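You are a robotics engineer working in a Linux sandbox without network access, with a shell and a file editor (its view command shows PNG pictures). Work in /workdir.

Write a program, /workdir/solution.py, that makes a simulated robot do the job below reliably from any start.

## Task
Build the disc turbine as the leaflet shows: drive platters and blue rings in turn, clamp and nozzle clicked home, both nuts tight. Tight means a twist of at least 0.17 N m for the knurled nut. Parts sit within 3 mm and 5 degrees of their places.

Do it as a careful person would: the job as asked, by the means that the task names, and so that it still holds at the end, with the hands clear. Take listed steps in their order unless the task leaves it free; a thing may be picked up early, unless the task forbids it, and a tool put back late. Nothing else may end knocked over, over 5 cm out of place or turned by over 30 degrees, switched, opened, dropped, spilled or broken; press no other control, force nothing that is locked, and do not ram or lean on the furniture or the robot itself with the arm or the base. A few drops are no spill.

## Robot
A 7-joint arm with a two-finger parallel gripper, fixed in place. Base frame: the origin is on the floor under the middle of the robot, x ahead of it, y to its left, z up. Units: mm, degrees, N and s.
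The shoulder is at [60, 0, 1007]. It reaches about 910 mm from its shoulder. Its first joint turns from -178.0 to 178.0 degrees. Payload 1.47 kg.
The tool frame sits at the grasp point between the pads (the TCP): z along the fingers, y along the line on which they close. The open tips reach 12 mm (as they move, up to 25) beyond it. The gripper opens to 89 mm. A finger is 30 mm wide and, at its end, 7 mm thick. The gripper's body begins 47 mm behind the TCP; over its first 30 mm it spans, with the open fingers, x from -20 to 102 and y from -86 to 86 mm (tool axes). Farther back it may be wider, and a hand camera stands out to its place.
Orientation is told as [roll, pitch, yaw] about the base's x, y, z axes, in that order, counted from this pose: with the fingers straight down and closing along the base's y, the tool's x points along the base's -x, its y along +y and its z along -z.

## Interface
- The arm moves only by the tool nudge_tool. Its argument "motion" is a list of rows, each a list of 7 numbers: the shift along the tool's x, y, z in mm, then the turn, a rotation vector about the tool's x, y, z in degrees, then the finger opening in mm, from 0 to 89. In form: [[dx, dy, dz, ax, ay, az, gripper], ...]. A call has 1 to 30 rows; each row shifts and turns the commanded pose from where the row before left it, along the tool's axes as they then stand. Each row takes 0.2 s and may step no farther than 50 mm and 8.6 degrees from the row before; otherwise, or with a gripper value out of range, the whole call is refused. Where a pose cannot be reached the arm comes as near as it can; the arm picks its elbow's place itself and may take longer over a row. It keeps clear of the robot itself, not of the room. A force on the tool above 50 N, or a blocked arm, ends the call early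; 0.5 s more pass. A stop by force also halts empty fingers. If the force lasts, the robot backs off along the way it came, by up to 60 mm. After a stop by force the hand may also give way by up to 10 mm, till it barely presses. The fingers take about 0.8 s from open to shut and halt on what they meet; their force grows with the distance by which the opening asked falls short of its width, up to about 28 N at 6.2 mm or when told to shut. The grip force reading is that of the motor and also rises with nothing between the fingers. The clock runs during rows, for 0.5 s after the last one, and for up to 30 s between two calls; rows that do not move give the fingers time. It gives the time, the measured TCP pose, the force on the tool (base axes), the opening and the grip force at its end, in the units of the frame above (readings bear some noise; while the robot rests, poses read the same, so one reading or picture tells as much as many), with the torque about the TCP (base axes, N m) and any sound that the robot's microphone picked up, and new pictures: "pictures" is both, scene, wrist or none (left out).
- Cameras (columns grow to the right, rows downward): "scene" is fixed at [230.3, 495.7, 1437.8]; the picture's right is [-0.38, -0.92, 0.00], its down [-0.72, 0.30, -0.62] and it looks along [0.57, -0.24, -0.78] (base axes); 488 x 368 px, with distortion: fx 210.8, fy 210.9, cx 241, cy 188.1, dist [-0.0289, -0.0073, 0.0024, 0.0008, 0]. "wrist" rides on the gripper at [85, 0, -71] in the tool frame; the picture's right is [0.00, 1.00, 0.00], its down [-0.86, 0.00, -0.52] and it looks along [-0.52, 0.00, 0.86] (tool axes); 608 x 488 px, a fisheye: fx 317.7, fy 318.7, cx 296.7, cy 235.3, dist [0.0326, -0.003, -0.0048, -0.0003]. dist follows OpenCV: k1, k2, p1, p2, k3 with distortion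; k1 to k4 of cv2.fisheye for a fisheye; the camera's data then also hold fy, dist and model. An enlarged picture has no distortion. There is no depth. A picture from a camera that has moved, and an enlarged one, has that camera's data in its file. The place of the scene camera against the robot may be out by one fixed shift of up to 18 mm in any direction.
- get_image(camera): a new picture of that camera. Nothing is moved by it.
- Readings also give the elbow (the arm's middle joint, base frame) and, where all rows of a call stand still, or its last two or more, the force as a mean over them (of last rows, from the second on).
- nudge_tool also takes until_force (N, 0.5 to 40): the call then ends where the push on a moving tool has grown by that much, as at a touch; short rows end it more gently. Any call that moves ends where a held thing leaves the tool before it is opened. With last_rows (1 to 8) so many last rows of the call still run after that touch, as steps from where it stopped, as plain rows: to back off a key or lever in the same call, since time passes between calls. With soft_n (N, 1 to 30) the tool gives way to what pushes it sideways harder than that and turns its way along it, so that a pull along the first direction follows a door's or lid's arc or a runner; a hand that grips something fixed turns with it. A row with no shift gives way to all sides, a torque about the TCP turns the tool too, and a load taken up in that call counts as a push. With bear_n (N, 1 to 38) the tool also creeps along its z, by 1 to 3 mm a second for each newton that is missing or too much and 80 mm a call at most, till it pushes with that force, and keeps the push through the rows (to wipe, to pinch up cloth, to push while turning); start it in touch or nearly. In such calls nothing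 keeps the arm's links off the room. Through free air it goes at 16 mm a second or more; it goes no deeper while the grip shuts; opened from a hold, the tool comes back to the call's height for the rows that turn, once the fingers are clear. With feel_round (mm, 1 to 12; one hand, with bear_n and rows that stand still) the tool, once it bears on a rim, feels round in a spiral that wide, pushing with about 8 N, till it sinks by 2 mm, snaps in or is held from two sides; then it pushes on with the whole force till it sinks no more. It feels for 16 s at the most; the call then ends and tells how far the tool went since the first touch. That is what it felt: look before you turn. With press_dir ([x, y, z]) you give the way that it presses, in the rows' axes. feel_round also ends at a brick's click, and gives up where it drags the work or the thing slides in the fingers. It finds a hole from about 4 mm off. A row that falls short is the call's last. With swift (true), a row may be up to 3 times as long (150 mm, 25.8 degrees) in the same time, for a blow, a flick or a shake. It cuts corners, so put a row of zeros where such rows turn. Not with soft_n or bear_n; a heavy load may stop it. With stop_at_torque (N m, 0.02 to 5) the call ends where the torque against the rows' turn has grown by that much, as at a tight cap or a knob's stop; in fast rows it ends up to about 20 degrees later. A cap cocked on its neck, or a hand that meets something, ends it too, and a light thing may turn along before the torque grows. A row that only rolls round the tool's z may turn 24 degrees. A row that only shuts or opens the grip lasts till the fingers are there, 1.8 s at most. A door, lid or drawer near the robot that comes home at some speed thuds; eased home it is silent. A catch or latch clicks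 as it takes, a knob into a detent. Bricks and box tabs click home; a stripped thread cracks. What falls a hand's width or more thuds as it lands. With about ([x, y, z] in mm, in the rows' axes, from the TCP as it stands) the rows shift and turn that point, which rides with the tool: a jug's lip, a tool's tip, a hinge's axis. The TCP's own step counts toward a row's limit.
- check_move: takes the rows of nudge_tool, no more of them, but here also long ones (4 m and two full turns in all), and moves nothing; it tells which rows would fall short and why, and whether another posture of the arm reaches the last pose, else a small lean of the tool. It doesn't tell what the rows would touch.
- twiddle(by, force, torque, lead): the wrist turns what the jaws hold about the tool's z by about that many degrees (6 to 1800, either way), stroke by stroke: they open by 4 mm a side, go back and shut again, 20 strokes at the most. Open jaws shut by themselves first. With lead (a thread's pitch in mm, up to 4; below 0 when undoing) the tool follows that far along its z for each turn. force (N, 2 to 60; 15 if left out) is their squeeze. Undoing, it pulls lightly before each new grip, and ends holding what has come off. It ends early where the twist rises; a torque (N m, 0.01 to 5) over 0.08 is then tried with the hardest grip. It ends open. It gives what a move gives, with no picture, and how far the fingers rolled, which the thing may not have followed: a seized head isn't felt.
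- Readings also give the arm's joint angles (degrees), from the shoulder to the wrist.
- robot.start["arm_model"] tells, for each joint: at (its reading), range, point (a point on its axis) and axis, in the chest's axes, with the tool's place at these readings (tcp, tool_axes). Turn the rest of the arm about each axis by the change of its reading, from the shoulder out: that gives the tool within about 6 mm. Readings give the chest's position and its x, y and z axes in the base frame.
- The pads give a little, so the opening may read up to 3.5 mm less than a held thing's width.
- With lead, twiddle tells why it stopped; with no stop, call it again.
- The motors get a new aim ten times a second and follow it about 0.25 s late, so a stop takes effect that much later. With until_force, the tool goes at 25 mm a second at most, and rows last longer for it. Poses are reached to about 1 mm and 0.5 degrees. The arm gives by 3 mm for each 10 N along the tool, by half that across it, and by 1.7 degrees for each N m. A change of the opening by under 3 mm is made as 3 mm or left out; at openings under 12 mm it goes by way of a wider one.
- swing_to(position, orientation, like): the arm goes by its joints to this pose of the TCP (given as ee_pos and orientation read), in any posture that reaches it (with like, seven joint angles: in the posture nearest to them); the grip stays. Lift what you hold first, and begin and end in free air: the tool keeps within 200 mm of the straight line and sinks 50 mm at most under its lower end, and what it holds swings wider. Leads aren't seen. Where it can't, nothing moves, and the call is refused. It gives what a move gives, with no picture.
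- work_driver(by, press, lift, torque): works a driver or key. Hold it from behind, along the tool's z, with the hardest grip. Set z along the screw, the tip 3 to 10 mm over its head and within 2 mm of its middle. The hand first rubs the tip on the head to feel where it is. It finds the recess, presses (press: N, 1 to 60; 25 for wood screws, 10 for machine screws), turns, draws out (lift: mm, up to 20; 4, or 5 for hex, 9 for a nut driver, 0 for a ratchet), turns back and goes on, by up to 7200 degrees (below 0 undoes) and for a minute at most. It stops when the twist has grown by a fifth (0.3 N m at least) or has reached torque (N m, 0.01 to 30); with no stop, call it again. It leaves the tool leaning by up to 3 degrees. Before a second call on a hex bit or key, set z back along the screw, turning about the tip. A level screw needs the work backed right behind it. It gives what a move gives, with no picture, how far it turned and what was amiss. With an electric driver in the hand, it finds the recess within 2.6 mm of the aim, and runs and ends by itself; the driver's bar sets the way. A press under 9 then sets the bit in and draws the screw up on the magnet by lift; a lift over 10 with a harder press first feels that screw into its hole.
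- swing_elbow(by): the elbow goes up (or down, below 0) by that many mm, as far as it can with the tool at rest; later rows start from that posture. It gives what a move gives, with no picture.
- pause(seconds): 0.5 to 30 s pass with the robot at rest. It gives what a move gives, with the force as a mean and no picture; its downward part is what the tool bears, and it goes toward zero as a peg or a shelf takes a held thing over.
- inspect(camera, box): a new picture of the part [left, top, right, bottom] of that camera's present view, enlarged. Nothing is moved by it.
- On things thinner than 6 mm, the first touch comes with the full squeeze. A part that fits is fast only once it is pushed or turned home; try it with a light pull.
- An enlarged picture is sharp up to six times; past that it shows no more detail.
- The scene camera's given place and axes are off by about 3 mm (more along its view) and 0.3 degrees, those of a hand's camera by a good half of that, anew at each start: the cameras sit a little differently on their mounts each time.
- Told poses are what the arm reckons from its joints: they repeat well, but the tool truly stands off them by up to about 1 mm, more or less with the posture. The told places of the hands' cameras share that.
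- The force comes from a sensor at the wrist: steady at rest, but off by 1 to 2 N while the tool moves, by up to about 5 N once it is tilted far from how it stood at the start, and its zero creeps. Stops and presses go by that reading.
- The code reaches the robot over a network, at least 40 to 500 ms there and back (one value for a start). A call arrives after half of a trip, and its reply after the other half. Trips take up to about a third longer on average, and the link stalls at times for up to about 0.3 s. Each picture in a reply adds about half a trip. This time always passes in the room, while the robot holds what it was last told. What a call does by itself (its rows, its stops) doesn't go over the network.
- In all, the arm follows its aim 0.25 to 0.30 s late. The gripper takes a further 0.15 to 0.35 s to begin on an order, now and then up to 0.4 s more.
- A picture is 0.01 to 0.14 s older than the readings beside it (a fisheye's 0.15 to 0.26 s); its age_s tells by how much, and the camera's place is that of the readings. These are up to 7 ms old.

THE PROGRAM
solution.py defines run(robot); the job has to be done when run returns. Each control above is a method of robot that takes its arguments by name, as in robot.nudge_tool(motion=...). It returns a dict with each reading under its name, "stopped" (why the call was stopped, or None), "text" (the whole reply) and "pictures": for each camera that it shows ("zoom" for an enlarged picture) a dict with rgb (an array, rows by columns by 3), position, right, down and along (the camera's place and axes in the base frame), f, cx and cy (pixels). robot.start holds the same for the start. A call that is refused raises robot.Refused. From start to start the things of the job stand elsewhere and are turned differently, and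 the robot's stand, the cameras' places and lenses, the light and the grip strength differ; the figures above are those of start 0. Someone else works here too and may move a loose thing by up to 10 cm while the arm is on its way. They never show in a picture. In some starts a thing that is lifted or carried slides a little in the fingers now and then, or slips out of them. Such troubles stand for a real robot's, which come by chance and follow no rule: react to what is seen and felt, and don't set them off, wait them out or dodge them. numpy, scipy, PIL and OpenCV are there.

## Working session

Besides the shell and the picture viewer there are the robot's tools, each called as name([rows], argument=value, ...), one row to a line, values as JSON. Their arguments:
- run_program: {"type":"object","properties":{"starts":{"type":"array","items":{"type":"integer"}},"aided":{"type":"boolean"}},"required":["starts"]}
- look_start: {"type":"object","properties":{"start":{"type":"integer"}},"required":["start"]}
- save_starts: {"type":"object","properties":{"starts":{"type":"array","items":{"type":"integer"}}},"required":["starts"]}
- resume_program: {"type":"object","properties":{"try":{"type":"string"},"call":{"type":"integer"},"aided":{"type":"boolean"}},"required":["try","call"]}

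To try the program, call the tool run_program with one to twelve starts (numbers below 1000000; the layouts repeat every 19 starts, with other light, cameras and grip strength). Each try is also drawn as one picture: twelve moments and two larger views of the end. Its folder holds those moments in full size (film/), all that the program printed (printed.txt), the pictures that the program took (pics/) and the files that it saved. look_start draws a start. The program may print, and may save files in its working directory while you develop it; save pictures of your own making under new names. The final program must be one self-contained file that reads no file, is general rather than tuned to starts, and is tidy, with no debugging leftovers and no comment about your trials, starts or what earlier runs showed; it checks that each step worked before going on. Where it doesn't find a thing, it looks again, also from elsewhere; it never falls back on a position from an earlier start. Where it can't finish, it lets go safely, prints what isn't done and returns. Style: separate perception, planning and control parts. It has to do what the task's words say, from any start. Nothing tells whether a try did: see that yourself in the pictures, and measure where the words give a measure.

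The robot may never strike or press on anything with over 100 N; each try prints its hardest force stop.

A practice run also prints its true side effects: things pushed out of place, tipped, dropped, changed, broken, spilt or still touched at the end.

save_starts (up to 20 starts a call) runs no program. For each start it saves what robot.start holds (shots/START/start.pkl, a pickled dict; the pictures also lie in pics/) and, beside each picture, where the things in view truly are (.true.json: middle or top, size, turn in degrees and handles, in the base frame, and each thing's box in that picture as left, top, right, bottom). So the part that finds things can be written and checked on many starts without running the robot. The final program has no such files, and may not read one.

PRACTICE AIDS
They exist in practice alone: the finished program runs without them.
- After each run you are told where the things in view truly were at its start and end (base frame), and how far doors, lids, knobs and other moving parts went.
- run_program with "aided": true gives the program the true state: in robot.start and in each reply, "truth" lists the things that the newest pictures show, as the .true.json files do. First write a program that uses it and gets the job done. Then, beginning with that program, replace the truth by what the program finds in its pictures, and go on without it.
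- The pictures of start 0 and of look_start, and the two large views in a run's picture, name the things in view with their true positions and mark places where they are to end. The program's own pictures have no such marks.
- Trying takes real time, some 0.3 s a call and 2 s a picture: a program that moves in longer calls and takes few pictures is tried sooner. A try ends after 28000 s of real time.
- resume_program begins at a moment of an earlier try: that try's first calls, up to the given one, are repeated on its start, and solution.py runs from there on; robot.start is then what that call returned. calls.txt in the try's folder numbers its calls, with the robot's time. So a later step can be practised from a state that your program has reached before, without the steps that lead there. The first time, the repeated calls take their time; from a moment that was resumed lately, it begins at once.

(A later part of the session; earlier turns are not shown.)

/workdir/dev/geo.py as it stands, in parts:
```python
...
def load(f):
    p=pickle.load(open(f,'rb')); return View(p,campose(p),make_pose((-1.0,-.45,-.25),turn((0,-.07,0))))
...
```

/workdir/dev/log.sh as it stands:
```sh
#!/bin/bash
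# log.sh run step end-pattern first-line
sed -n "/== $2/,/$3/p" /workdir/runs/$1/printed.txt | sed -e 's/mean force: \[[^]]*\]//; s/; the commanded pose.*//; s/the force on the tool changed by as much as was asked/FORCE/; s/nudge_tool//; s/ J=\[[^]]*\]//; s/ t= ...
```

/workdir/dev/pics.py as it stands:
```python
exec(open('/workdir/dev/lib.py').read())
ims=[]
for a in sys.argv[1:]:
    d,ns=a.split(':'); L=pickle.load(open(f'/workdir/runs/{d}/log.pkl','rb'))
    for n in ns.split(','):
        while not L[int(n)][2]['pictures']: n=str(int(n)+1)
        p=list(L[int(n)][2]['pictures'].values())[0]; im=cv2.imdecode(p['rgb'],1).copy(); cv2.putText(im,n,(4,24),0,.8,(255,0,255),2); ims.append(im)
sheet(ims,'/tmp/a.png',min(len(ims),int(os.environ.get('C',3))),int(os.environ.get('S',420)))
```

```bash
cd /workdir; W=170 dev/log.sh 020_start55 "nozzle" "== cover" | tail -n +140 | head -60; echo ......; W=170 dev/log.sh 020_start56 "nozzle" "== cover" | grep -n "truth\|nozzle\|lower" | sed -n 30,90p
```

```text
#248 {1} p=[633.2,0.6,766.6] o=[-0.3,59.7,65.9] F=[1.4,0.3,-1.9] T=[-0.23,0.23,-0.16] w=16.0 
#249 {11} p=[633.0,0.4,880.1] o=[-0.4,59.6,65.9] F=[1.5,0.5,-2.3] T=[-0.27,0.26,-0.17] w=16.0 
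#250 {30} p=[598.5,189.2,879.4] o=[0.1,-0.2,-146.7] F=[-0.8,0.0,-0.5] T=[0.0,-0.08,-0.01] w=16.0 
#251 {18} p=[561.1,271.3,879.7] o=[0.1,-30.4,-77.1] F=[0.4,-0.2,-1.0] T=[-0.02,0.08,-0.04] w=16.0 
 truth air nozzle [565,252,866,0] y73.0
 fit nozzle score 0.50 at [566.16 249.37 848.87] yaw 12.8 tilt 2.6 change [-1.71 -0.07 2.82 -0.09 2.71 0.15]
 fit base score 0.60 at [527.42 217.48 739.76] yaw 132.7 tilt 0.0 change [-0.08 0.23 0.13 -0.01 -0.01 -0.04]
 fit base score 0.60 at [527.42 217.5 739.79] yaw 132.7 tilt 0.0 change [-0.08 0.25 0.15 -0. -0.01 -0.03]
#254 {24,uf: 6.0} p=[559.6,275.8,828.4] o=[-0.1,-33.0,-77.0] F=[0.4,-0.2,0.3] T=[-0.06,0.09,-0.07] w=16.0 stopped in row 20: FORCE
 lower [-0.4 0.2 8.1]
#255 {4} p=[559.2,275.1,834.4] o=[-0.1,-32.9,-77.0] F=[0.2,0.2,-0.9] T=[-0.07,0.04,-0.03] w=16.0 
 truth air nozzle [564,256,822,2] y73.0
 fit nozzle score 0.47 at [565.22 250.39 804.3 ] yaw 12.8 tilt 2.2 change [-0.85 0.35 0.88 -0.23 -2.21 0.2 ]
#257 {16,uf: 6.0} p=[559.6,276.8,829.4] o=[-0.5,-30.9,-76.9] F=[0.2,0.0,0.0] T=[-0.1,0.09,-0.06] w=16.0 stopped in row 12: FORCE
 lower [-0. 0.9 7.9]
#258 {4} p=[559.4,276.3,835.0] o=[-0.4,-30.9,-76.9] F=[0.6,0.3,-1.0] T=[-0.09,0.09,-0.07] w=16.0 
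 truth air nozzle [564,257,822,0] y73.0
 fit nozzle score 0.47 at [564.92 253.25 804.27] yaw 13.1 tilt 2.6 change [ 0.01 0.06 -0.27 -0.15 2.75 -0.38]
#260 {16,uf: 6.0} p=[560.0,277.0,828.3] o=[-0.6,-33.8,-77.1] F=[0.3,-0.1,0.3] T=[-0.07,0.11,-0.07] w=16.0 stopped in row 10: FORCE
 lower [-0. 0.3 8.2]
#261 {4} p=[559.8,276.5,834.1] o=[-0.6,-33.8,-77.1] F=[0.9,0.1,-0.9] T=[-0.06,0.13,-0.09] w=16.0 
 fit nozzle score 0.53 at [564.73 255.34 805.8 ] yaw 12.7 tilt 3.9 change [ 2.83 0.04 -3.3 0.07 -3.63 0.07]
#263 {16,uf: 6.0} p=[560.0,272.6,830.0] o=[-0.6,-29.7,-77.0] F=[0.2,-0.3,0.2] T=[-0.06,0.1,-0.05] w=16.0 stopped in row 10: FORCE
 lower [-0.2 0.7 9.8]
#264 {4} p=[559.8,271.7,835.6] o=[-0.6,-29.7,-77.0] F=[0.3,0.2,-1.0] T=[-0.07,0.06,-0.04] w=16.0 
 truth air nozzle [564,253,822,1] y73.0
 fit nozzle score 0.54 at [564.91 249.76 805.04] yaw 12.9 tilt 0.1 change [-2.06 -0.04 2.07 -0.19 -0.33 -0.05]
#266 {15,uf: 6.0} p=[560.4,273.6,829.9] o=[-0.6,-29.7,-77.0] F=[0.1,-0.4,0.4] T=[-0.05,0.08,-0.05] w=16.0 stopped in row 10: FORCE
 lower [0.2 0.2 8.8]
#267 {4} p=[560.3,273.6,835.2] o=[-0.6,-29.7,-77.0] F=[0.4,0.3,-0.7] T=[-0.07,0.07,-0.05] w=16.0 
 fit nozzle score 0.50 at [565.62 251.56 804.26] yaw 13.1 tilt 3.1 change [-0.47 0.17 0.72 -0.12 3.24 -0.12]
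#269 {16,uf: 6.0} p=[560.1,277.0,828.9] o=[-0.6,-32.6,-77.5] F=[0.2,-0.2,0.3] T=[-0.08,0.09,-0.06] w=16.0 stopped in row 10: FORCE
 lower [-0.1 0.3 8.8]
#270 {4} p=[559.9,276.6,834.4] o=[-0.6,-32.5,-77.5] F=[0.5,0.0,-0.7] T=[-0.04,0.09,-0.05] w=16.0 
 fit nozzle score 0.42 at [565.58 251.03 803.91] yaw 12.6 tilt 0.5 change [-1.36 -0.2 1.7 -0.06 0.15 0.01]
 fit nozzle score 0.44 at [565.41 254.03 804.3 ] yaw 16.7 tilt 2.8 change [ 0.59 0.07 -0. -3.19 2.21 -2.87]
#273 {15,uf: 6.0} p=[560.5,276.7,828.0] o=[-2.0,-35.1,-80.7] F=[0.6,-0.1,0.5] T=[-0.06,0.15,-0.09] w=16.0 stopped in row 10: FORCE
 lower [-0.1 0.3 8.5]
#274 {4} p=[560.1,276.7,833.6] o=[-2.0,-35.1,-80.7] F=[0.5,0.3,-1.0] T=[-0.09,0.09,-0.06] w=16.0 
 truth air nozzle [563,256,822,5] y68.0
 fit nozzle score 0.51 at [563.27 251.96 804.87] yaw 8.5 tilt 2.6 change [-0.09 -0.22 -0.26 3.32 -2.25 2.91]
#276 {15,uf: 6.0} p=[561.5,274.9,829.0] o=[-0.8,-32.9,-77.4] F=[0.1,-0.3,0.1] T=[-0.06,0.07,-0.04] w=16.0 stopped in row 10: FORCE
 lower [0.6 0.1 8.8]
#277 {4} p=[560.9,275.1,834.7] o=[-0.7,-32.9,-77.4] F=[0.6,0.3,-0.9] T=[-0.08,0.09,-0.07] w=16.0 
 fit nozzle score 0.43 at [566.28 249.82 804.62] yaw 12.4 tilt 1.5 change [-1.74 -0.26 1.62 -0.07 1.63 0.15]
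 fit nozzle score 0.36 at [567.18 245.43 804.05] yaw 12.9 tilt 2.6 change [-4.55 -0.28 4.12 -0.2 -2.47 -0.28]
#280 {17,uf: 6.0} p=[559.0,279.3,828.1] o=[-0.7,-34.6,-76.9] F=[0.1,-0.5,0.0] T=[-0.05,0.06,-0.04] w=16.0 stopped in row 11: FORCE
 lower [-0.2 -0.3 8.2]
#281 {4} p=[558.9,279.5,833.6] o=[-0.7,-34.6,-77.0] F=[0.6,-0.2,-0.9] T=[-0.03,0.1,-0.07] w=16.0 
 truth air nozzle [563,260,822,4] y73.0
 fit nozzle score 0.55 at [564.15 257. 805.08] yaw 12.8 tilt 3.3 change [ 3.02 0.31 -3.02 0.12 -3.07 -0.04]
#283 {16,uf: 6.0} p=[559.9,271.9,829.1] o=[-0.4,-31.3,-77.3] F=[0.4,-0.5,-0.1] T=[-0.03,0.1,-0.07] w=16.0 stopped in row 10: FORCE
 lower [0.3 0.1 8.8]
#284 {4} p=[559.8,271.8,835.5] o=[-0.3,-31.2,-77.3] F=[0.4,-0.1,-1.0] T=[-0.04,0.08,-0.05] w=16.0 
 fit nozzle score 0.50 at [565.06 249.5 804.78] yaw 12.6 tilt 2.1 change [-1.16 -0.1 1.74 -0.11 1.89 0.14]
#286 {15,uf: 6.0} p=[560.9,275.6,828.7] o=[-0.8,-33.0,-77.1] F=[0.5,0.2,0.0] T=[-0.08,0.1,-0.08] w=16.0 stopped in row 11: FORCE
 lower [-0.5 -0.6 8.3]
#287 {4} p=[561.0,275.6,833.8] o=[-0.8,-33.0,-77.1] F=[0.5,0.2,-1.1] T=[-0.09,0.08,-0.06] w=16.0 
 fit nozzle score 0.51 at [566.34 252.38 804.13] yaw 12.6 tilt 0.1 change [-0.09 0.12 -0.32 0. -0.32 -0.06]
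nozzle: it did not go in
......
105: fit nozzle score 0.50 at [395.11 229.86 856. ] yaw -45.1 tilt 93.2 change [-1.29 0.19 2.22 6.03 3.25 -0.48]
107: truth air nozzle [562,127,859,60] y32.0
108: fit nozzle score 0.60 at [554.17 135.42 850.43] yaw 34.1 tilt 59.7 change [-0.09 0.19 -0.2 0.18 -4.02 0.59]
112: lower [-0.7 -0.5 -1.4]
116: truth air nozzle [563,121,747,90] y49.0
119: stray nozzle near [564. 125. 750.] score 0.40 mid [563.19 121.34 747.14] tilt 90 97s
123: fit nozzle score 0.58 at [551.21 131.97 747.04] yaw 49.1 tilt 90.1 change [-0.08 0.31 -0.12 -0.45 0.18 -0.1 ]
127: lower [ 0.1 -0.6 21.6]
128: fit nozzle score 0.57 at [551.56 131.84 747.01] yaw 49.0 tilt 90.0 change [ 0.34 -0.15 -0.01 -0.17 0.08 -0.1 ]
130: lower [ 0.5 -0.7 -0.3]
135: truth air nozzle [446,370,865,0] y68.0
136: fit nozzle score 0.58 at [447.33 370.43 849.11] yaw 68.0 tilt 1.0 change [-0.14 0.32 0.93 0.02 -1.12 0.02]
140: lower [ 0.4 -0.8 8.7]
142: truth air nozzle [446,370,821,1] y68.0
143: fit nozzle score 0.54 at [448.08 369.24 804.83] yaw 68.3 tilt 0.3 change [-0.94 -0.16 0.86 0.07 0.1 -0.32]
145: lower [ 0.4 -0.7 8.3]
147: fit nozzle score 0.53 at [445.83 370.3 805.43] yaw 68.2 tilt 0.2 change [ 0.85 0.27 -1.05 -0.06 0.03 0.06]
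149: lower [ 1. -0.1 9.1]
151: fit nozzle score 0.54 at [448.1 370.15 805.65] yaw 68.2 tilt 0.5 change [ 0.21 -0.16 -0.02 0.02 0.51 -0.03]
153: lower [ 0.4 -0. 8.9]
155: fit nozzle score 0.55 at [446.61 370.83 805.09] yaw 67.9 tilt 0.2 change [-0.1 -0.17 -0.01 0.01 -0.05 -0.14]
157: lower [-0.1 -0.5 8.8]
159: fit nozzle score 0.54 at [447.85 368.98 805.23] yaw 67.8 tilt 0.7 change [-0.49 -0.01 0.58 0.13 -0.59 -0.05]
161: lower [0.4 0.3 8.7]
163: fit nozzle score 0.53 at [447.07 371.77 805.52] yaw 67.6 tilt 0.1 change [-0.01 0.22 -0.19 0.03 0.13 0.15]
165: lower [0.2 0. 8.8]
167: fit nozzle score 0.54 at [446.03 370.18 805.46] yaw 68.2 tilt 0.3 change [ 0.31 0.14 -0.34 -0.07 0.36 -0.02]
169: lower [0.1 0.1 9.1]
171: fit nozzle score 0.54 at [447.27 370.13 805.28] yaw 68.1 tilt 0.4 change [ 0.52 -0.22 -0. -0.03 0.32 -0.08]
173: lower [ 0.3 -0. 8.7]
175: truth air nozzle [446,372,822,0] y68.0
176: fit nozzle score 0.52 at [447.51 371.44 804.92] yaw 65.1 tilt 1.0 change [-0.87 0.14 0.54 2.38 -0.45 2.14]
178: lower [0.1 0. 8.7]
180: truth air nozzle [444,369,822,1] y70.0
181: fit nozzle score 0.55 at [445.8 369.52 805.57] yaw 71.3 tilt 1.1 change [ 0.07 -0.02 -0.41 -2.64 0.15 -2.56]
183: lower [ 0.3 -0.2 9. ]
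185: truth air nozzle [447,371,822,1] y67.0
186: fit nozzle score 0.53 at [448.11 370.9 805.44] yaw 67.7 tilt 0.3 change [ 0.15 0.05 0.05 0.24 -0.38 0.18]
187:nozzle: it did not go in
190: truth air nozzle [446,371,866,1] y68.0
191: fit nozzle score 0.58 at [447.56 370.65 849.15] yaw 67.9 tilt 0.3 change [-0.37 -0.08 0.19 0.19 0.39 0.22]
195: lower [0.3 0.2 9. ]
197: truth air nozzle [445,371,822,1] y68.0
198: fit nozzle score 0.55 at [446.45 371.02 805.39] yaw 68.3 tilt 0.1 change [ 0.43 -0.14 -0.17 0.05 -0.2 0.03]
200: lower [-0.2 1.1 8.7]
202: fit nozzle score 0.54 at [446.63 371.6 805.67] yaw 68.3 tilt 0.1 change [ 0.34 0.36 -0.61 -0.01 0.09 0.09]
204: lower [-0.5 0.7 9.3]
206: fit nozzle score 0.55 at [447.68 370.63 805.23] yaw 68.3 tilt 0.1 change [-0.31 -0.44 0.78 0.01 -0.17 -0.09]
208: lower [0.2 0.5 8.6]
210: fit nozzle score 0.55 at [446.66 371.41 805.22] yaw 67.8 tilt 0.3 change [-0.22 0.24 0.14 0.02 0.48 0.03]
212: lower [-0.2 0. 8.8]
214: fit nozzle score 0.54 at [445.43 370.24 805.94] yaw 67.8 tilt 0.1 change [ 0.42 -0.05 -0.72 -0.04 -0.24 0.03]
216: lower [0.8 0.5 9.1]
218: fit nozzle score 0.56 at [448.98 371.18 805.18] yaw 67.8 tilt 0.3 change [-0.72 -0.27 1.16 0.07 -0.37 -0.1 ]
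220: lower [0.6 0.1 8.3]
222: fit nozzle score 0.55 at [445.77 371.1 805.29] yaw 68.1 tilt 0.2 change [ 0.33 0.3 -0.55 0.07 0.14 0.04]
224: lower [0.3 0.1 8.7]
226: fit nozzle score 0.55 at [447.6 370.16 805.6 ] yaw 68.0 tilt 0.3 change [ 0.05 -0.31 -0.23 0.01 0.26 0.02]
228: lower [-0.1 -0.2 9.1]
230: fit nozzle score 0.54 at [445.36 372.74 805.8 ] yaw 67.9 tilt 0.3 change [ 0.33 0.43 -0.45 -0.06 -0.41 0.04]
232: lower [ 0.3 -0.1 8.9]
```

```bash
cd /workdir; cat src/f_eyes.py src/c_parts.py
```

```text
def attitudes_of(kind):
    """The ways in which a part may lie."""
    step, steepest = (10, 50) if kind.large else (15, 90 if kind.reversible else 180)
    found = []
    for tilt in range(0, steepest + 1, step):
        count = max(1, round(360 * np.sin(np.radians(tilt)) / step))
        for way in np.arange(count) * 360 / count:
            for spin in range(0, kind.period or 1, (8 if tilt else 4) if kind.large else 30):
                found.append(turn(heading(way) * tilt) @ turn(UP * (way + spin)))
    if kind.flanks:
        upsets = [180 * heading(0), *(90 * heading(flank + 90 + roll) for flank in kind.flanks for roll in (-4, 4))]
        found += [turn(UP * yaw) @ turn(upset) for upset in upsets for yaw in range(0, 360, 4)]
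    return found


def settled(thing):
    """The same thing, told the right way up if it has none, and upright if it is nearly so."""
    middle = make_pose((0, 0, thing.kind.shape.height / 2))
    pose = thing.pose @ middle
    if thing.kind.reversible and tilt_of(pose) > 90:
        pose = pose @ make_pose(axes=turn((180, 0, 0)))
    if np.sin(np.radians(min(tilt_of(pose), 90))) * thing.kind.shape.radius < 0.8:
        pose = upright(*pose[:3, 3], yaw_of(pose))
    return Thing(thing.kind, pose @ inverse(middle), thing.score)


def find_stray(views, kind, point, span, heights, known):
    """A part that lies in any way within span of a point and is none of the known things."""
    matcher, cell = Matcher(views, kind.shape, blockers_near(point, known)), np.clip(kind.shape.radius / 16, 0.6, 2)
    slab = grid_of(around(span, cell), around(span, cell), around(6.1 * cell, cell))[:, :3] + point * LEVEL
    regions = [slab + UP * height for height in np.arange(heights[0] + 5 * cell, heights[1] + 6 * cell, 13 * cell)]
    for fit in matcher.free_fits(attitudes_of(kind), regions, cell):
        thing = Thing(kind, *fit)
        weakest = min(Matcher([view], kind.shape, matcher.blockers).score(thing.pose) for view in views)
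        plausible = weakest > 0.6 * kind.likeness and thing.points[:, 2].min() > heights[0] - 3
        if plausible and not any(map(thing.overlaps, known)):
            return settled(thing)
    return Thing(kind, make_pose(point))


class Eyes:
    """Takes pictures with the wrist camera and measures things in them."""

    def __init__(self, robot, arm):
        self.robot, self.arm = robot, arm
        self.lens = View.of(robot.start["pictures"]["wrist"], np.eye(4), [])
        self.mount = inverse(arm.pose) @ self.lens.camera
        self.mount_error = np.eye(4)

    def view_of(self, picture):
        return View.of(picture, self.mount_error, [(hand_shape(round(self.arm.width)), self.arm.pose)])

    def whole(self):
        return self.view_of(self.robot.get_image(camera="wrist")["pictures"]["wrist"])

    def enlarged(self, points, margin=8.0):
        """An enlarged view of some points and a margin round them."""
        self.lens.camera = self.arm.pose @ self.mount
        pixels, size = self.lens.project(points), np.array(self.lens.rgb.shape[1::-1])
        half = np.ptp(pixels, axis=0).max() / 2 + margin * self.lens.pixels_per_mm(points.mean(0))
        half = np.clip(half, 40, 0.42 * size.min())
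        middle = np.clip((pixels.min(0) + pixels.max(0)) / 2, half, size - half)
        box = [int(value) for value in (*(middle - half), *(middle + half))]
        picture = self.robot.inspect(camera="wrist", box=box)["pictures"]["zoom"]
        return self.view_of(picture).reduced(points.mean(0), 6.0)

    def measure(self, thing, others, span, view=None, depth=0.0):
        """A resting thing as a new picture shows it, if it is within span, and in height within depth, of its pose."""
        view = view or self.enlarged(thing.points, span + 3)
        slack = UPRIGHT if depth else ON_BENCH if tilt_of(thing.pose) < 0.5 else NEARBY
        turns = around(3, 1) if thing.kind.large else around(30, 10) if thing.kind.period else [0]
        guesses = [thing.pose @ upright(0, 0, height, yaw) for yaw in turns for height in around(depth, 2)]
        matcher = Matcher([view], thing.kind.shape, blockers_near(thing.face, others))
        return Thing(thing.kind, *matcher.best_fit(guesses, grid_of(around(span, 1), around(span, 1)), slack, keep=2))

    def measure_pushed(self, thing):
        """A large thing that has been pushed along the bench, roughly, from a whole picture."""
        guesses = [thing.pose @ upright(x, y, 0, yaw) for x, y in product(around(88, 44), repeat=2)
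                   for yaw in around(88, 4) if np.hypot(x, y) < 110]
        matcher = Matcher([self.whole()], thing.kind.shape)
        return Thing(thing.kind, *matcher.best_fit(guesses, grid_of(around(21, 3), around(21, 3)), ON_BENCH,
                                                   tries=60, resolution=0.4, reaches=(5, 4, 3, 2, 1, 1)))

    def measure_held(self, kind, hold, span):
        """The part between the fingers, if it has slid by no more than span from its pose in the tool frame."""
        tool = self.arm.pose
        expected = tool @ hold
        view = self.enlarged(carry(expected, kind.shape.points), span + 4)
        matcher = Matcher([view], kind.shape, pivot=(0, 0, max(kind.tips, 0) + 1), axes=tool[:3, :3])
        spins = around(span, 2) if kind.large else around(3 * span, 6) if kind.period else [0]
        guesses = [matcher.changed(expected @ upright(0, 0, 0, spin), np.array([0, 0, 0, 0, swivel, 0]))
                   for spin in spins for swivel in around(3 * span - 6, 3)]
        shifts = grid_of(around(span, 1), around(1, 1), around(span, 1))
        return Thing(kind, *matcher.best_fit(guesses, shifts, (2, 1, 0.5, 0.5, 2, 3), keep=2, tries=4))

    def measure_seated(self, kind, seat, depth, others):
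        """A part that is on its pin or in its socket, at most depth short of its seat."""
        view = self.enlarged(carry(seat, kind.shape.points), 8 + depth / 4)
        yaws = around(30, 10) if kind is NOZZLE else (0, 180) if kind is CASING else (0,)
        guesses = [seat @ upright(0, 0, height, yaw) for yaw in yaws for height in np.arange(0, depth + 4, 7)]
        shifts = grid_of(around(1, 1), around(1, 1), around(3, 1))
        matcher = Matcher([view], kind.shape, blockers_near(seat[:3, 3], others))
        return Thing(kind, *matcher.best_fit(guesses, shifts, (1, 1, 3, 2, 2, 3)))


BENCH_HEIGHT = 740.0  # nominal; measured by touch before any part is picked up
PLATE_TOP, COLLAR_TOP, SPINDLE_TOP, STUD_TOP = 15.3, 18.8, 52.5, 78.3
STUD_X, INLET_Y = 52.0, -51.0
FLANGE_TOP, HUB_SHOULDER, HUB_TOP = 4.0, 31.5, 37.5
CASING_TOP, INLET_TOP, SPIGOT_LENGTH, COVER_THICKNESS = 44.7, 45.1, 8.5, 6.0
THREAD_PITCH = 1.0
WIDEST_OPENING = 89.0


def ears(radius, web, height):
    return [solid for side in (-1, 1) for solid in (
        Tube(radius, 0, height, 3.6, at=(side * STUD_X, 0)),
        block(42 * side - 4, 42 * side + 4, -web, web, 0, height))]


@dataclass(frozen=True, eq=False)
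class Kind:
    """What is known of one sort of part."""
    name: str
    count: int
    shape: Shape
    colour: str               # of the round face by which it is spotted
    face: tuple               # middle of that face
    face_radii: tuple
    width: float = 0.0        # between the fingers
    waist: float = 0.0        # height over its underside at which it is gripped
    tips: float = 0.0         # height down to which the finger tips may reach
    period: float = 0.0       # turn after which it looks the same; 0 if it is round
    grip_yaws: tuple = ()     # turns of the hand against the part; any if there are none
    ground: str = "bench"     # colour round its face
    rest: float = 0.0         # height over the bench at which it waits
    likeness: float = 0.45    # score from which an enlarged picture is taken to show it
    steady: float = 45.0      # tilt from which it still drops back onto its underside
    flanks: tuple = ()        # headings in its own frame that may point down when a large part lies on its side

    @property
    def large(self):
        return self.shape.radius > 50

    @property
    def reversible(self):
        return len(self.shape.solids) == 1


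BASE = Kind("base", 1, Shape(
    [block(-79.9, 79.9, -54.95, 54.95, 3.8, 13.7), Tube(10.6, PLATE_TOP, COLLAR_TOP),
     Tube(2.97, COLLAR_TOP, SPINDLE_TOP, chamfer=1.0),
     *(Tube(2.97, PLATE_TOP, STUD_TOP, at=(x, 0), chamfer=1.0) for x in (-STUD_X, STUD_X))], spacing=1.5),
    "brass", (0, 0, COLLAR_TOP), (0, 10.6), period=180, ground="grey", likeness=0.3)
HUB = Kind("hub", 1, Shape(
    [Tube(16.95, 0, FLANGE_TOP, 3.3), Tube(12.1, FLANGE_TOP, HUB_SHOULDER, 3.3, chamfer=1.8),
     Tube(7.0, HUB_SHOULDER, HUB_TOP, 3.3, chamfer=1.2)]),
    "steel", (0, 0, 6), (0, 16), width=24.2, waist=29.0, tips=10.0, steady=26)
PLATTER = Kind("platter", 5, Shape([Tube(32.47, 0, 1.55, 12.52)]),
               "grey", (0, 0, 1.5), (12.5, 32.5), width=65.0, waist=0.8, tips=-4.3, ground="wood", rest=21.0)
RING = Kind("ring", 4, Shape([Tube(16.97, 0, 4.0, 13.0)]),
            "blue", (0, 0, 3.5), (13, 17), width=34.0, waist=2.0, tips=-1.2, ground="wood", rest=18.0)
CLAMP = Kind("clamp", 1, Shape([Tube(16.46, 0, 3.4, 13.0), Tube(16.46, 3.4, 9.0, 7.35)]),
             "red", (0, 0, 7), (7.3, 16.5), width=33.0, waist=5.0, tips=1.4)
CASING = Kind("casing", 1, Shape(
    [block(-8.9, 8.9, -58.9, -39.3, 0, 38.8), Tube(8.0, 38.8, INLET_TOP, 5.9, at=(0, INLET_Y))],
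    clear=[Tube(39.95, 0, CASING_TOP, 35.0), *ears(9.0, 6.0, CASING_TOP)], spacing=2.0),
    "brass", (0, INLET_Y + 1, 30), (0, 10), width=80.0, waist=33.0, tips=22.0,
    period=360, grip_yaws=(45, 135, 225, 315), likeness=0.27, flanks=(53, 127, 223, 270, 317))
NOZZLE = Kind("nozzle", 1, Shape(
    [Tube(4.5, 0, SPIGOT_LENGTH), hexagon(14.0, SPIGOT_LENGTH, 17.5, 0.9), Tube(3.3, 17.5, 19.6),
     *(Tube(4.2, z, z + 4, 2.15, chamfer=0.85, rise=3.65) for z in (19.5, 23.5, 27.5))], spacing=0.7),
    "brass", (0, 0, 17), (0, 7.5), width=14.0, waist=16.0, tips=9.8,
    period=60, grip_yaws=tuple(range(0, 360, 60)), likeness=0.36, steady=6)
COVER = Kind("cover", 1, Shape(
    [Tube(39.95, 0, COVER_THICKNESS, 9.9), Tube(15.0, COVER_THICKNESS, 22.0, 9.9),
     *ears(9.95, 7.0, COVER_THICKNESS)], spacing=1.5),
    "dark", (0, 0, 6), (0, 40), width=30.0, waist=17.0, tips=8.5, period=180, likeness=0.4)
NUT = Kind("nut", 2, Shape([Tube(6.2, 0, 10.0, 3.35), Tube(11.68, 10.0, 21.0, 3.35)], spacing=0.8),
           "brass", (0, 0, 18), (0, 11.7), width=23.4, waist=15.5, tips=10.0, likeness=0.41, steady=11)
KINDS = (BASE, CASING, COVER, PLATTER, RING, CLAMP, HUB, NUT, NOZZLE)


@dataclass(eq=False)
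class Thing:
    """One part in one pose; the score tells how well the pictures bear that out."""
    kind: Kind
    pose: np.ndarray
    score: float = 0.0

    @property
    def face(self):
        return carry(self.pose, self.kind.face)

    @property
    def waist(self):
        return carry(self.pose, (0, 0, self.kind.waist))

    @property
    def points(self):
        return carry(self.pose, self.kind.shape.points)

    @property
    def seen(self):
        return self.score >= self.kind.likeness

    def overlaps(self, other):
        inside = other.kind.shape.contains(carry(inverse(other.pose) @ self.pose, self.kind.shape.skin))
        return inside.mean() > 0.2 or self.is_same(other)

    def is_same(self, other):
        return self.kind is other.kind and np.linalg.norm(self.waist - other.waist) < 3


def holder_points(things):
    """Points on the wooden board with pegs on which some platters or rings wait."""
    kind, places = things[0].kind, np.array([thing.pose[:3, 3] for thing in things])
    middle, size, yaw = cv2.minAreaRect(np.float32(places[:, :2]))
    pose, (x, y) = upright(*middle, places[0, 2] - kind.rest, yaw), np.array(size) / 2 + kind.shape.radius + 7
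    pegs = [Tube(radius, 9, kind.rest + height, at=place[:2])
            for place in carry(inverse(pose), places) for radius, height in ((16, 0), (12, 4))]
    return carry(pose, Shape([block(-x, x, -y, y, 0, 9), *pegs]).skin)


def tip_reach(opening):
    """How far the finger tips stand out beyond the TCP: the fingers swing on 55 mm links."""
    return float(np.sqrt(55.0 ** 2 - (35.5 - (WIDEST_OPENING - opening) / 2) ** 2) - 29.7)


@lru_cache(maxsize=None)
def hand_shape(opening):
    """Fingers, links and body of the gripper in the tool frame."""
    tip, solids = tip_reach(opening), [block(-40, 40, -62, 62, -130, -50)]
    for side in (-1, 1):
        for half, inner, outer, back, front in ((16, 0, 10, 48, -0.7), (18, 0, 24, 62, 48), (22, -8, 46, 90, 60)):
            span = sorted(side * (opening / 2 - 0.5 + y) for y in (inner, outer))
            solids.append(block(-half, half, *span, tip - back, tip - front))
    return Shape(solids, spacing=5.0)
```

```bash
cd /workdir; for s in 55 56; do echo "--- $s"; grep -n "casing" runs/020_start$s/printed.txt | tail -8 | cut -c1-250; ls runs/020_start$s | head -30; done; W=170 dev/log.sh 020_start56 "nozzle" "== cover" | sed -n 128,160p; cat dev/wrap.py | head -80
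```

```text
--- 55
146:       truth turbine casing [626, -87, 762, 180] y30.0
150:   stray casing near [635. -60. 786.] score 0.39 mid [631.   -95.63 761.76] tilt 0 175s
154:     fit casing score 0.46 at [631.14 -95.39 739.88] yaw -150.3 tilt 0.0 change [ 0.14  0.24  0.66  0.    0.   -0.09]
158:     fit casing score 0.41 at [630.9  -95.52 739.73] yaw -150.0 tilt 0.0 change [-0.24 -0.13 -0.15  0.   -0.    0.25]
165:       truth turbine casing [534, 225, 865, 180] y-47.0
166:     fit casing score 0.36 at [527.46 217.56 841.96] yaw 132.6 tilt 0.3 change [0.35 0.43 0.67 0.24 0.07 0.26]
176:       truth turbine casing [534, 225, 777, 180] y-47.0
177:     fit casing score 0.47 at [527.75 217.46 754.38] yaw 132.7 tilt 0.1 change [  0.23   0.2   -0.56  -0.11  -0.03 179.96]
calls.txt
film
film.png
fits0.jpg
fits1.jpg
fits2.jpg
fits3.jpg
fits4.jpg
fits5.jpg
log.pkl
pics
printed.txt
solution.py
strays.pkl
--- 56
215:   stray casing near [551. 142. 785.] score 0.33 mid [538.38 156.03 773.57] tilt 16 118s
219:     fit casing score 0.38 at [543.53 159.34 752.06] yaw -100.3 tilt 15.9 change [-0.13  0.08  0.18  0.21 -0.31 -0.14]
223:     fit casing score 0.38 at [543.77 159.38 752.28] yaw -100.5 tilt 15.9 change [ 0.24  0.02  0.22  0.08  0.01 -0.12]
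230:       truth turbine casing [479, 395, 860, 179] y127.0
231:     fit casing score 0.31 at [486.61 401.49 837.21] yaw -53.4 tilt 0.4 change [0.62 0.08 2.21 0.3  0.47 1.37]
233:     fit casing score 0.31 at [486.58 401.49 837.27] yaw -53.5 tilt 0.4 change [0.59 0.07 2.16 0.37 0.5  1.42]
243:       truth turbine casing [479, 396, 777, 180] y128.0
244:     fit casing score 0.34 at [486.38 402.14 754.65] yaw -51.9 tilt 0.1 change [ 0.69  0.59 -0.38  0.01  0.12 -0.11]
calls.txt
film
film.png
fits0.jpg
fits1.jpg
fits2.jpg
fits3.jpg
fits4.jpg
fits5.jpg
fits6.jpg
log.pkl
pics
printed.txt
solution.py
strays.pkl
 fit nozzle score 0.57 at [551.56 131.84 747.01] yaw 49.0 tilt 90.0 change [ 0.34 -0.15 -0.01 -0.17 0.08 -0.1 ]
#274 {8,uf: 6.0} p=[573.9,112.2,766.9] o=[-0.8,60.2,-41.7] F=[0.7,1.0,0.5] T=[-0.13,0.02,0.16] w=25.7 
 lower [ 0.5 -0.7 -0.3]
#275 {1} p=[574.0,112.2,767.0] o=[-0.8,60.1,-41.7] F=[0.7,0.9,0.5] T=[-0.12,0.03,0.14] w=16.0 
#276 {11} p=[574.0,112.8,880.6] o=[-0.7,60.1,-41.6] F=[0.9,0.8,0.2] T=[-0.11,0.05,0.15] w=16.0 
#277 {30} p=[428.1,378.1,879.6] o=[-0.1,-29.8,-22.7] F=[-0.3,-1.4,0.2] T=[0.18,0.0,0.1] w=16.0 
#278 {1} p=[428.1,378.2,879.7] o=[-0.1,-29.8,-22.7] F=[-0.4,-1.4,0.2] T=[0.19,0.01,0.1] w=16.0 
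 truth air nozzle [446,370,865,0] y68.0
 fit nozzle score 0.58 at [447.33 370.43 849.11] yaw 68.0 tilt 1.0 change [-0.14 0.32 0.93 0.02 -1.12 0.02]
 fit base score 0.51 at [486.12 401.63 739.8 ] yaw 128.1 tilt 0.0 change [ 0.38 0.09 0.06 -0.01 0. -0.03]
 fit base score 0.51 at [486.12 401.63 739.8 ] yaw 128.1 tilt 0.0 change [ 0.38 0.09 0.06 -0.01 0. -0.03]
#281 {25,uf: 6.0} p=[428.2,377.5,830.4] o=[-0.2,-29.0,-22.7] F=[-0.4,-1.3,1.3] T=[0.17,0.03,0.08] w=16.0 stopped in row 19: FORCE
 lower [ 0.4 -0.8 8.7]
#282 {4} p=[428.2,377.5,836.0] o=[-0.1,-29.0,-22.7] F=[0.1,-1.3,0.0] T=[0.18,0.04,0.08] w=16.0 
 truth air nozzle [446,370,821,1] y68.0
 fit nozzle score 0.54 at [448.08 369.24 804.83] yaw 68.3 tilt 0.3 change [-0.94 -0.16 0.86 0.07 0.1 -0.32]
#284 {15,uf: 6.0} p=[427.1,378.3,830.3] o=[-0.1,-29.0,-22.7] F=[-0.3,-0.9,0.8] T=[0.14,0.02,0.07] w=16.0 stopped in row 10: FORCE
 lower [ 0.4 -0.7 8.3]
#285 {4} p=[427.0,377.8,836.1] o=[-0.1,-29.0,-22.7] F=[0.1,-1.2,0.0] T=[0.17,0.03,0.08] w=16.0 
 fit nozzle score 0.53 at [445.83 370.3 805.43] yaw 68.2 tilt 0.2 change [ 0.85 0.27 -1.05 -0.06 0.03 0.06]
#287 {15,uf: 6.0} p=[429.3,378.1,830.5] o=[-0.1,-29.0,-22.7] F=[0.1,-1.0,0.8] T=[0.15,0.06,0.08] w=16.0 stopped in row 9: FORCE
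 lower [ 1. -0.1 9.1]
#288 {4} p=[429.6,377.7,836.4] o=[-0.1,-29.0,-22.7] F=[-0.2,-1.3,0.2] T=[0.2,0.01,0.1] w=16.0 
 fit nozzle score 0.54 at [448.1 370.15 805.65] yaw 68.2 tilt 0.5 change [ 0.21 -0.16 -0.02 0.02 0.51 -0.03]
#290 {15,uf: 6.0} p=[427.8,378.8,830.2] o=[0.4,-29.5,-23.5] F=[-0.1,-1.1,0.8] T=[0.17,0.05,0.08] w=16.0 stopped in row 9: FORCE
 lower [ 0.4 -0. 8.9]
#291 {4} p=[427.8,378.6,835.6] o=[0.5,-29.5,-23.5] F=[-0.1,-0.9,0.1] T=[0.14,0.01,0.07] w=16.0 
 fit nozzle score 0.55 at [446.61 370.83 805.09] yaw 67.9 tilt 0.2 change [-0.1 -0.17 -0.01 0.01 -0.05 -0.14]
#293 {16,uf: 6.0} p=[427.8,377.3,830.1] o=[0.4,-29.5,-23.5] F=[-0.1,-1.3,0.9] T=[0.19,0.04,0.08] w=16.0 stopped in row 10: FORCE
 lower [-0.1 -0.5 8.8]
#294 {4} p=[428.3,377.1,836.0] o=[0.5,-29.5,-23.5] F=[0.1,-1.2,0.6] T=[0.19,0.09,0.07] w=16.0 
 fit nozzle score 0.54 at [447.85 368.98 805.23] yaw 67.8 tilt 0.7 change [-0.49 -0.01 0.58 0.13 -0.59 -0.05]
#296 {15,uf: 6.0} p=[428.3,379.8,830.5] o=[0.4,-29.0,-23.5] F=[-0.3,-1.1,0.7] T=[0.18,0.03,0.09] w=16.0 stopped in row 9: FORCE


# ---------------- development wrapper ----------------
import pickle as _pk, time as _tm, re as _re, traceback as _tb
np.set_printoptions(precision=2, suppress=True, linewidth=200)
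_LOG, _IMS = [], []
_STD = ('time_s','ee_pos','orientation','wrist_force','ft_torque','width','grip_force','joint angles','elbow','chest','joints allow')
_TR = {}
def _truth(r):
    out = []
    for t in r.get('truth') or []:
        if 'centre' not in t: continue
        p = np.array([*t['centre'], t.get('tilt', 0)], float); old = _TR.setdefault(t['name'], [])
        if not any(np.linalg.norm(q - p) < 1.5 for q in old):
            old.append(p)
            if len(_LOG) > 24: out.append(f"{t['name']} {p.astype(int).tolist()} y{t.get('yaw')}")
    if out: print('       truth', '; '.join(out))
class _Proxy:
    def __init__(s, r): s._r = r; s.start = r.start; s.Refused = r.Refused; _LOG.append(('start', {}, s._slim(r.start)))
    def _slim(s, r):
        r = dict(r); r['pictures'] = {k: {**p, 'rgb': cv2.imencode('.png', p['rgb'])[1]} for k, p in (r.get('pictures') or {}).items()}
        return r
    def __getattr__(s, name):
        f = getattr(s._r, name)
        def call(**kw):
            _t = _tm.time(); r = f(**kw); _t = _tm.time() - _t; _LOG.append((name, kw, s._slim(r)))
            a = {k: (len(v) if k == 'motion' else np.round(v, 2).tolist() if not isinstance(v, str) else v) for k, v in kw.items()}
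            extra = ' | '.join(l for l in r['text'].splitlines() if l.strip() and not l.startswith(_STD))
            if name in ('inspect', 'get_image'): print(f'#{len(_LOG)-1} r{_t:.0f} {name}'); _truth(r)
            elif 'ee_pos' not in r: print(f'#{len(_LOG)-1} {name} {a} {extra}')
            else: print(f"#{len(_LOG)-1} r{_t:.0f} {name} {a} t={r.get('time_s')} p={r['ee_pos']} o={r['orientation']} F={r['wrist_force']} T={r['ft_torque']} w={r['width']} g={r['grip_force']} J={np.rint(r['joint angles']).astype(int).tolist()} {extra}")
            return r
        return call
def _spy(name):
    f = getattr(Matcher, name)
    def g(self, guesses, *a, **k):
        pose, score = f(self, guesses, *a, **k)
        if len(self.views) == 1 and self.views[0].fisheye is None:
            nm = next((q.name for q in KINDS if q.shape is self.shape), '?')
            d = self.change_between(guesses[len(guesses)//2], pose)
            print(f'     fit {nm} score {score:.2f} at {pose[:3,3]} yaw {yaw_of(pose):.1f} tilt {tilt_of(pose):.1f} change {d}')
            _IMS.append(cv2.resize(overlay(self.views[0], [(self.shape, pose)], 2, False, self.blockers, f'#{len(_LOG)-1} {nm} {score:.2f}'), (400, 400), interpolation=cv2.INTER_AREA))
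        return pose, score
    setattr(Matcher, name, g)
_spy('best_fit')
_cal = calibrate_camera
def calibrate_camera(*a):
    e, b = _cal(*a); print('     mount', e[:3,3], turn_vector(e[:3,:3]), 'base', b.pose[:3,3], round(yaw_of(b.pose), 2), round(b.score, 2)); return e, b
def _after(obj, name, show):
    f = getattr(obj, name)
    def g(self, *a, **k):
        t = _tm.time(); r = f(self, *a, **k); show(self, a, r, _tm.time() - t); return r
    setattr(obj, name, g)
_complete = Builder.complete
def _c(self, step): print('==', step.name); return _complete(self, step)
Builder.complete = _c
_after(Arm, 'lower', lambda s, a, r, t: print('   lower', (s.pose[:3,3] - a[0][:3,3]).round(1)))
_after(Builder, 'sight_on_seat', lambda s, a, r, t: print('   error', r.pose[:3,3] - s.layout.seat_of(a[0])[:3,3], round(tilt_of(r.pose), 1)))
_after(Scout, 'take_stock', lambda s, a, r, t: print('   stock', ' '.join(f'{q.kind.name[:3]}{q.pose[:2,3].round().astype(int).tolist()}{q.score:.2f}' for q in s.layout.things())))
_after(Planner, 'grasps', lambda s, a, r, t: print(f'   grasps {len(r)} cost {r[0].cost:.1f} lean {lean_of(r[0].tool):.0f} side {s.space.side_of(r[0].tool):.0f} {t:.1f}s'))
_after(Planner, 'dragging', lambda s, a, r, t: print('drag:', r[0][:3,3].round(), r[1].round()))
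_stray, _STRAYS = find_stray, []
def find_stray(views, kind, point, span, heights, known):
    t = _tm.time(); r = _stray(views, kind, point, span, heights, known)
    print(f'   stray {kind.name} near {point.round()} score {r.score:.2f} mid {carry(r.pose, (0,0,kind.shape.height/2))} tilt {tilt_of(r.pose):.0f} {_tm.time()-t:.0f}s')
    _STRAYS.append(dict(call=len(_LOG)-1, views=[(cv2.imencode('.png', v.rgb)[1], v.focal, v.centre, v.camera, v.blockers[0][1]) for v in views], kind=kind.name, point=point, span=span, heights=heights, known=[(q.kind.name, q.pose, q.score) for q in known], truth=[t for e in _LOG[-4:] for t in e[2].get('truth') or []]))
    for v in views: _IMS.append(cv2.resize(overlay(v, [(kind.shape, r.pose)], 2, False, blockers_near(point, known), f'#{len(_LOG)-1} stray {kind.name} {r.score:.2f}'), (400, 400), interpolation=cv2.INTER_AREA))
    return r
_run = run
def run(robot):
    t0 = _tm.time()
    try: _run(_Proxy(robot))
    except Exception: print(_tb.format_exc())
    finally:
        _pk.dump(_LOG, open('log.pkl', 'wb')); _pk.dump(_STRAYS, open('strays.pkl', 'wb'))
        for i in range(0, len(_IMS), 20): sheet(_IMS[i:i+20], f'fits{i//20}.jpg', 5, 400)
        print(" "*1990, "real", round(_tm.time()-t0), "calls", len(_LOG))
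```

```bash
cd /workdir; python3 - <<'E'
import pickle
for s in (53,54,55,56):
    L=pickle.load(open(f'runs/020_start{s}/log.pkl','rb'))
    last=None
    for i,(n,k,r) in enumerate(L):
        for t in r.get('truth') or []:
            if 'casing' in t['name']:
                v=(tuple(t['centre']),t.get('tilt'),t.get('yaw'))
                if last is None or max(abs(a-b) for a,b in zip(v[0],last[0]))>3 or v[1]!=last[1]: print(s,i,v)
                last=v
E
grep -n "stray casing" runs/020_start5[3-6]/printed.txt | cut -c1-200; python3 dev/pics.py 020_start56:283,280 020_start55:256
```

```text
53 0 ((456.0, -95.0, 762.0), 0, 146.0)
53 41 ((455.0, -96.0, 857.0), 2, 144.0)
53 42 ((461.0, -124.0, 870.0), 87, -173.0)
53 43 ((461.0, -123.0, 781.0), 88, -172.0)
53 44 ((461.0, -122.0, 780.0), 90, -169.0)
53 55 ((444.0, -51.0, 762.0), 180, -124.0)
53 70 ((443.0, -50.0, 883.0), 180, -124.0)
53 72 ((532.0, -64.0, 884.0), 135, 28.0)
53 73 ((532.0, -67.0, 885.0), 105, 7.0)
53 76 ((532.0, -66.0, 799.0), 105, 7.0)
53 78 ((533.0, -70.0, 794.0), 97, 5.0)
53 79 ((534.0, -74.0, 874.0), 116, 20.0)
53 80 ((592.0, 14.0, 794.0), 103, -30.0)
54 0 ((576.0, 9.0, 762.0), 0, 37.0)
54 41 ((575.0, 9.0, 859.0), 0, 37.0)
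54 42 ((573.0, -7.0, 883.0), 85, -3.0)
54 43 ((574.0, -6.0, 794.0), 85, -4.0)
54 44 ((571.0, -4.0, 790.0), 90, -6.0)
54 45 ((512.0, -102.0, 761.0), 20, 41.0)
54 46 ((734.0, -405.0, 22.0), 180, -122.0)
55 0 ((655.0, -79.0, 762.0), 0, -129.0)
55 41 ((655.0, -79.0, 859.0), 0, -129.0)
55 42 ((658.0, -107.0, 869.0), 85, -169.0)
55 43 ((658.0, -107.0, 783.0), 85, -170.0)
55 44 ((658.0, -107.0, 780.0), 90, -173.0)
55 80 ((651.0, -44.0, 762.0), 180, 144.0)
55 93 ((650.0, -44.0, 882.0), 180, 144.0)
55 95 ((636.0, 1.0, 870.0), 100, -5.0)
55 99 ((636.0, 2.0, 785.0), 100, -6.0)
55 101 ((636.0, 3.0, 780.0), 90, -9.0)
55 110 ((627.0, -86.0, 763.0), 179, 30.0)
55 111 ((626.0, -87.0, 762.0), 180, 30.0)
55 123 ((626.0, -87.0, 865.0), 180, 30.0)
55 124 ((534.0, 225.0, 865.0), 180, -47.0)
55 127 ((534.0, 225.0, 785.0), 180, -47.0)
55 128 ((534.0, 225.0, 778.0), 180, -47.0)
55 254 ((534.0, 225.0, 778.0), 179, -47.0)
55 255 ((534.0, 224.0, 777.0), 180, -47.0)
55 260 ((535.0, 225.0, 778.0), 179, -47.0)
55 261 ((534.0, 225.0, 777.0), 180, -47.0)
56 0 ((625.0, 124.0, 762.0), 0, -60.0)
56 42 ((624.0, 124.0, 860.0), 0, -60.0)
56 43 ((631.0, 149.0, 869.0), 85, -20.0)
56 44 ((631.0, 149.0, 783.0), 85, -20.0)
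56 45 ((629.0, 147.0, 780.0), 90, -15.0)
56 56 ((613.0, 87.0, 762.0), 180, 32.0)
56 77 ((615.0, 50.0, 762.0), 180, 32.0)
56 97 ((635.0, 17.0, 762.0), 180, 32.0)
56 118 ((662.0, -9.0, 762.0), 180, 31.0)
56 131 ((662.0, -8.0, 880.0), 178, 29.0)
56 134 ((548.0, 132.0, 884.0), 112, 50.0)
56 138 ((548.0, 132.0, 796.0), 113, 50.0)
56 140 ((540.0, 150.0, 789.0), 137, 60.0)
56 141 ((529.0, 158.0, 772.0), 164, 80.0)
56 153 ((529.0, 157.0, 860.0), 164, 79.0)
56 154 ((479.0, 395.0, 860.0), 179, 127.0)
56 158 ((479.0, 396.0, 785.0), 179, 128.0)
56 159 ((479.0, 396.0, 778.0), 180, 128.0)
runs/020_start53/printed.txt:69:   stray casing near [ 451. -114.  789.] score 0.31 mid [ 452.13 -122.92  785.71] tilt 90 272s
runs/020_start53/printed.txt:83:   stray casing near [440. -62. 786.] score 0.40 mid [435.2  -45.21 761.63] tilt 180 275s
runs/020_start53/printed.txt:116:   stray casing near [540. -59. 787.] score 0.00 mid [539.88 -58.73 809.49] tilt 0 276s
runs/020_start53/printed.txt:142:   stray casing near [578.  50. 785.] score 0.00 mid [578.    50.   807.79] tilt 0 270s
runs/020_start54/printed.txt:66:   stray casing near [568.   6. 789.] score 0.00 mid [568.44   5.7  811.1 ] tilt 0 273s
runs/020_start54/printed.txt:92:   stray casing near [ 606. -194.  745.] score 0.00 mid [ 606.   -194.    767.29] tilt 0 266s
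runs/020_start54/printed.txt:98:   stray casing near [ 740. -144.  745.] score 0.00 mid [ 740.   -144.    767.29] tilt 0 279s
runs/020_start54/printed.txt:104:   stray casing near [ 102. -322.  745.] score 0.00 mid [ 102.   -322.    767.29] tilt 0 246s
runs/020_start54/printed.txt:110:   stray casing near [ 652. -348.  762.] score 0.00 mid [ 652.   -348.    784.29] tilt 0 199s
runs/020_start54/printed.txt:118:   stray casing near [ 560. -306.  745.] score 0.00 mid [ 560.   -306.    767.29] tilt 0 127s
runs/020_start55/printed.txt:67:   stray casing near [664. -96. 791.] score 0.26 mid [ 665.95 -106.28  786.05] tilt 90 268s
runs/020_start55/printed.txt:93:   stray casing near [ 628. -110.  745.] score 0.35 mid [ 665.43 -106.72  786.42] tilt 90 272s
runs/020_start55/printed.txt:105:   stray casing near [659. -45. 786.] score 0.44 mid [656.46 -37.3  761.47] tilt 180 282s
runs/020_start55/printed.txt:138:   stray casing near [639. -12. 787.] score 0.27 mid [645.67   1.12 786.18] tilt 90 273s
runs/020_start55/printed.txt:150:   stray casing near [635. -60. 786.] score 0.39 mid [631.   -95.63 761.76] tilt 0 175s
runs/020_start56/printed.txt:69:   stray casing near [636. 138. 792.] score 0.28 mid [637.31 145.14 786.61] tilt 90 272s
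runs/020_start56/printed.txt:81:   stray casing near [621.  85. 787.] score 0.39 mid [618.04  79.12 761.48] tilt 180 280s
runs/020_start56/printed.txt:99:   stray casing near [618.  79. 751.] score 0.39 mid [619.18  78.91 761.63] tilt 180 283s
runs/020_start56/printed.txt:114:   stray casing near [619.  55. 751.] score 0.41 mid [620.35  41.87 761.52] tilt 180 256s
runs/020_start56/printed.txt:132:   stray casing near [620.  42. 751.] score 0.40 mid [620.85  41.77 761.87] tilt 180 180s
runs/020_start56/printed.txt:146:   stray casing near [633.  21. 751.] score 0.42 mid [640.4    9.69 761.4 ] tilt 180 123s
runs/020_start56/printed.txt:164:   stray casing near [640.   9. 751.] score 0.41 mid [640.73   9.57 761.63] tilt 180 115s
runs/020_start56/printed.txt:179:   stray casing near [658.  -7. 751.] score 0.42 mid [667.15 -16.62 761.51] tilt 180 121s
runs/020_start56/printed.txt:215:   stray casing near [551. 142. 785.] score 0.33 mid [538.38 156.03 773.57] tilt 16 118s
```

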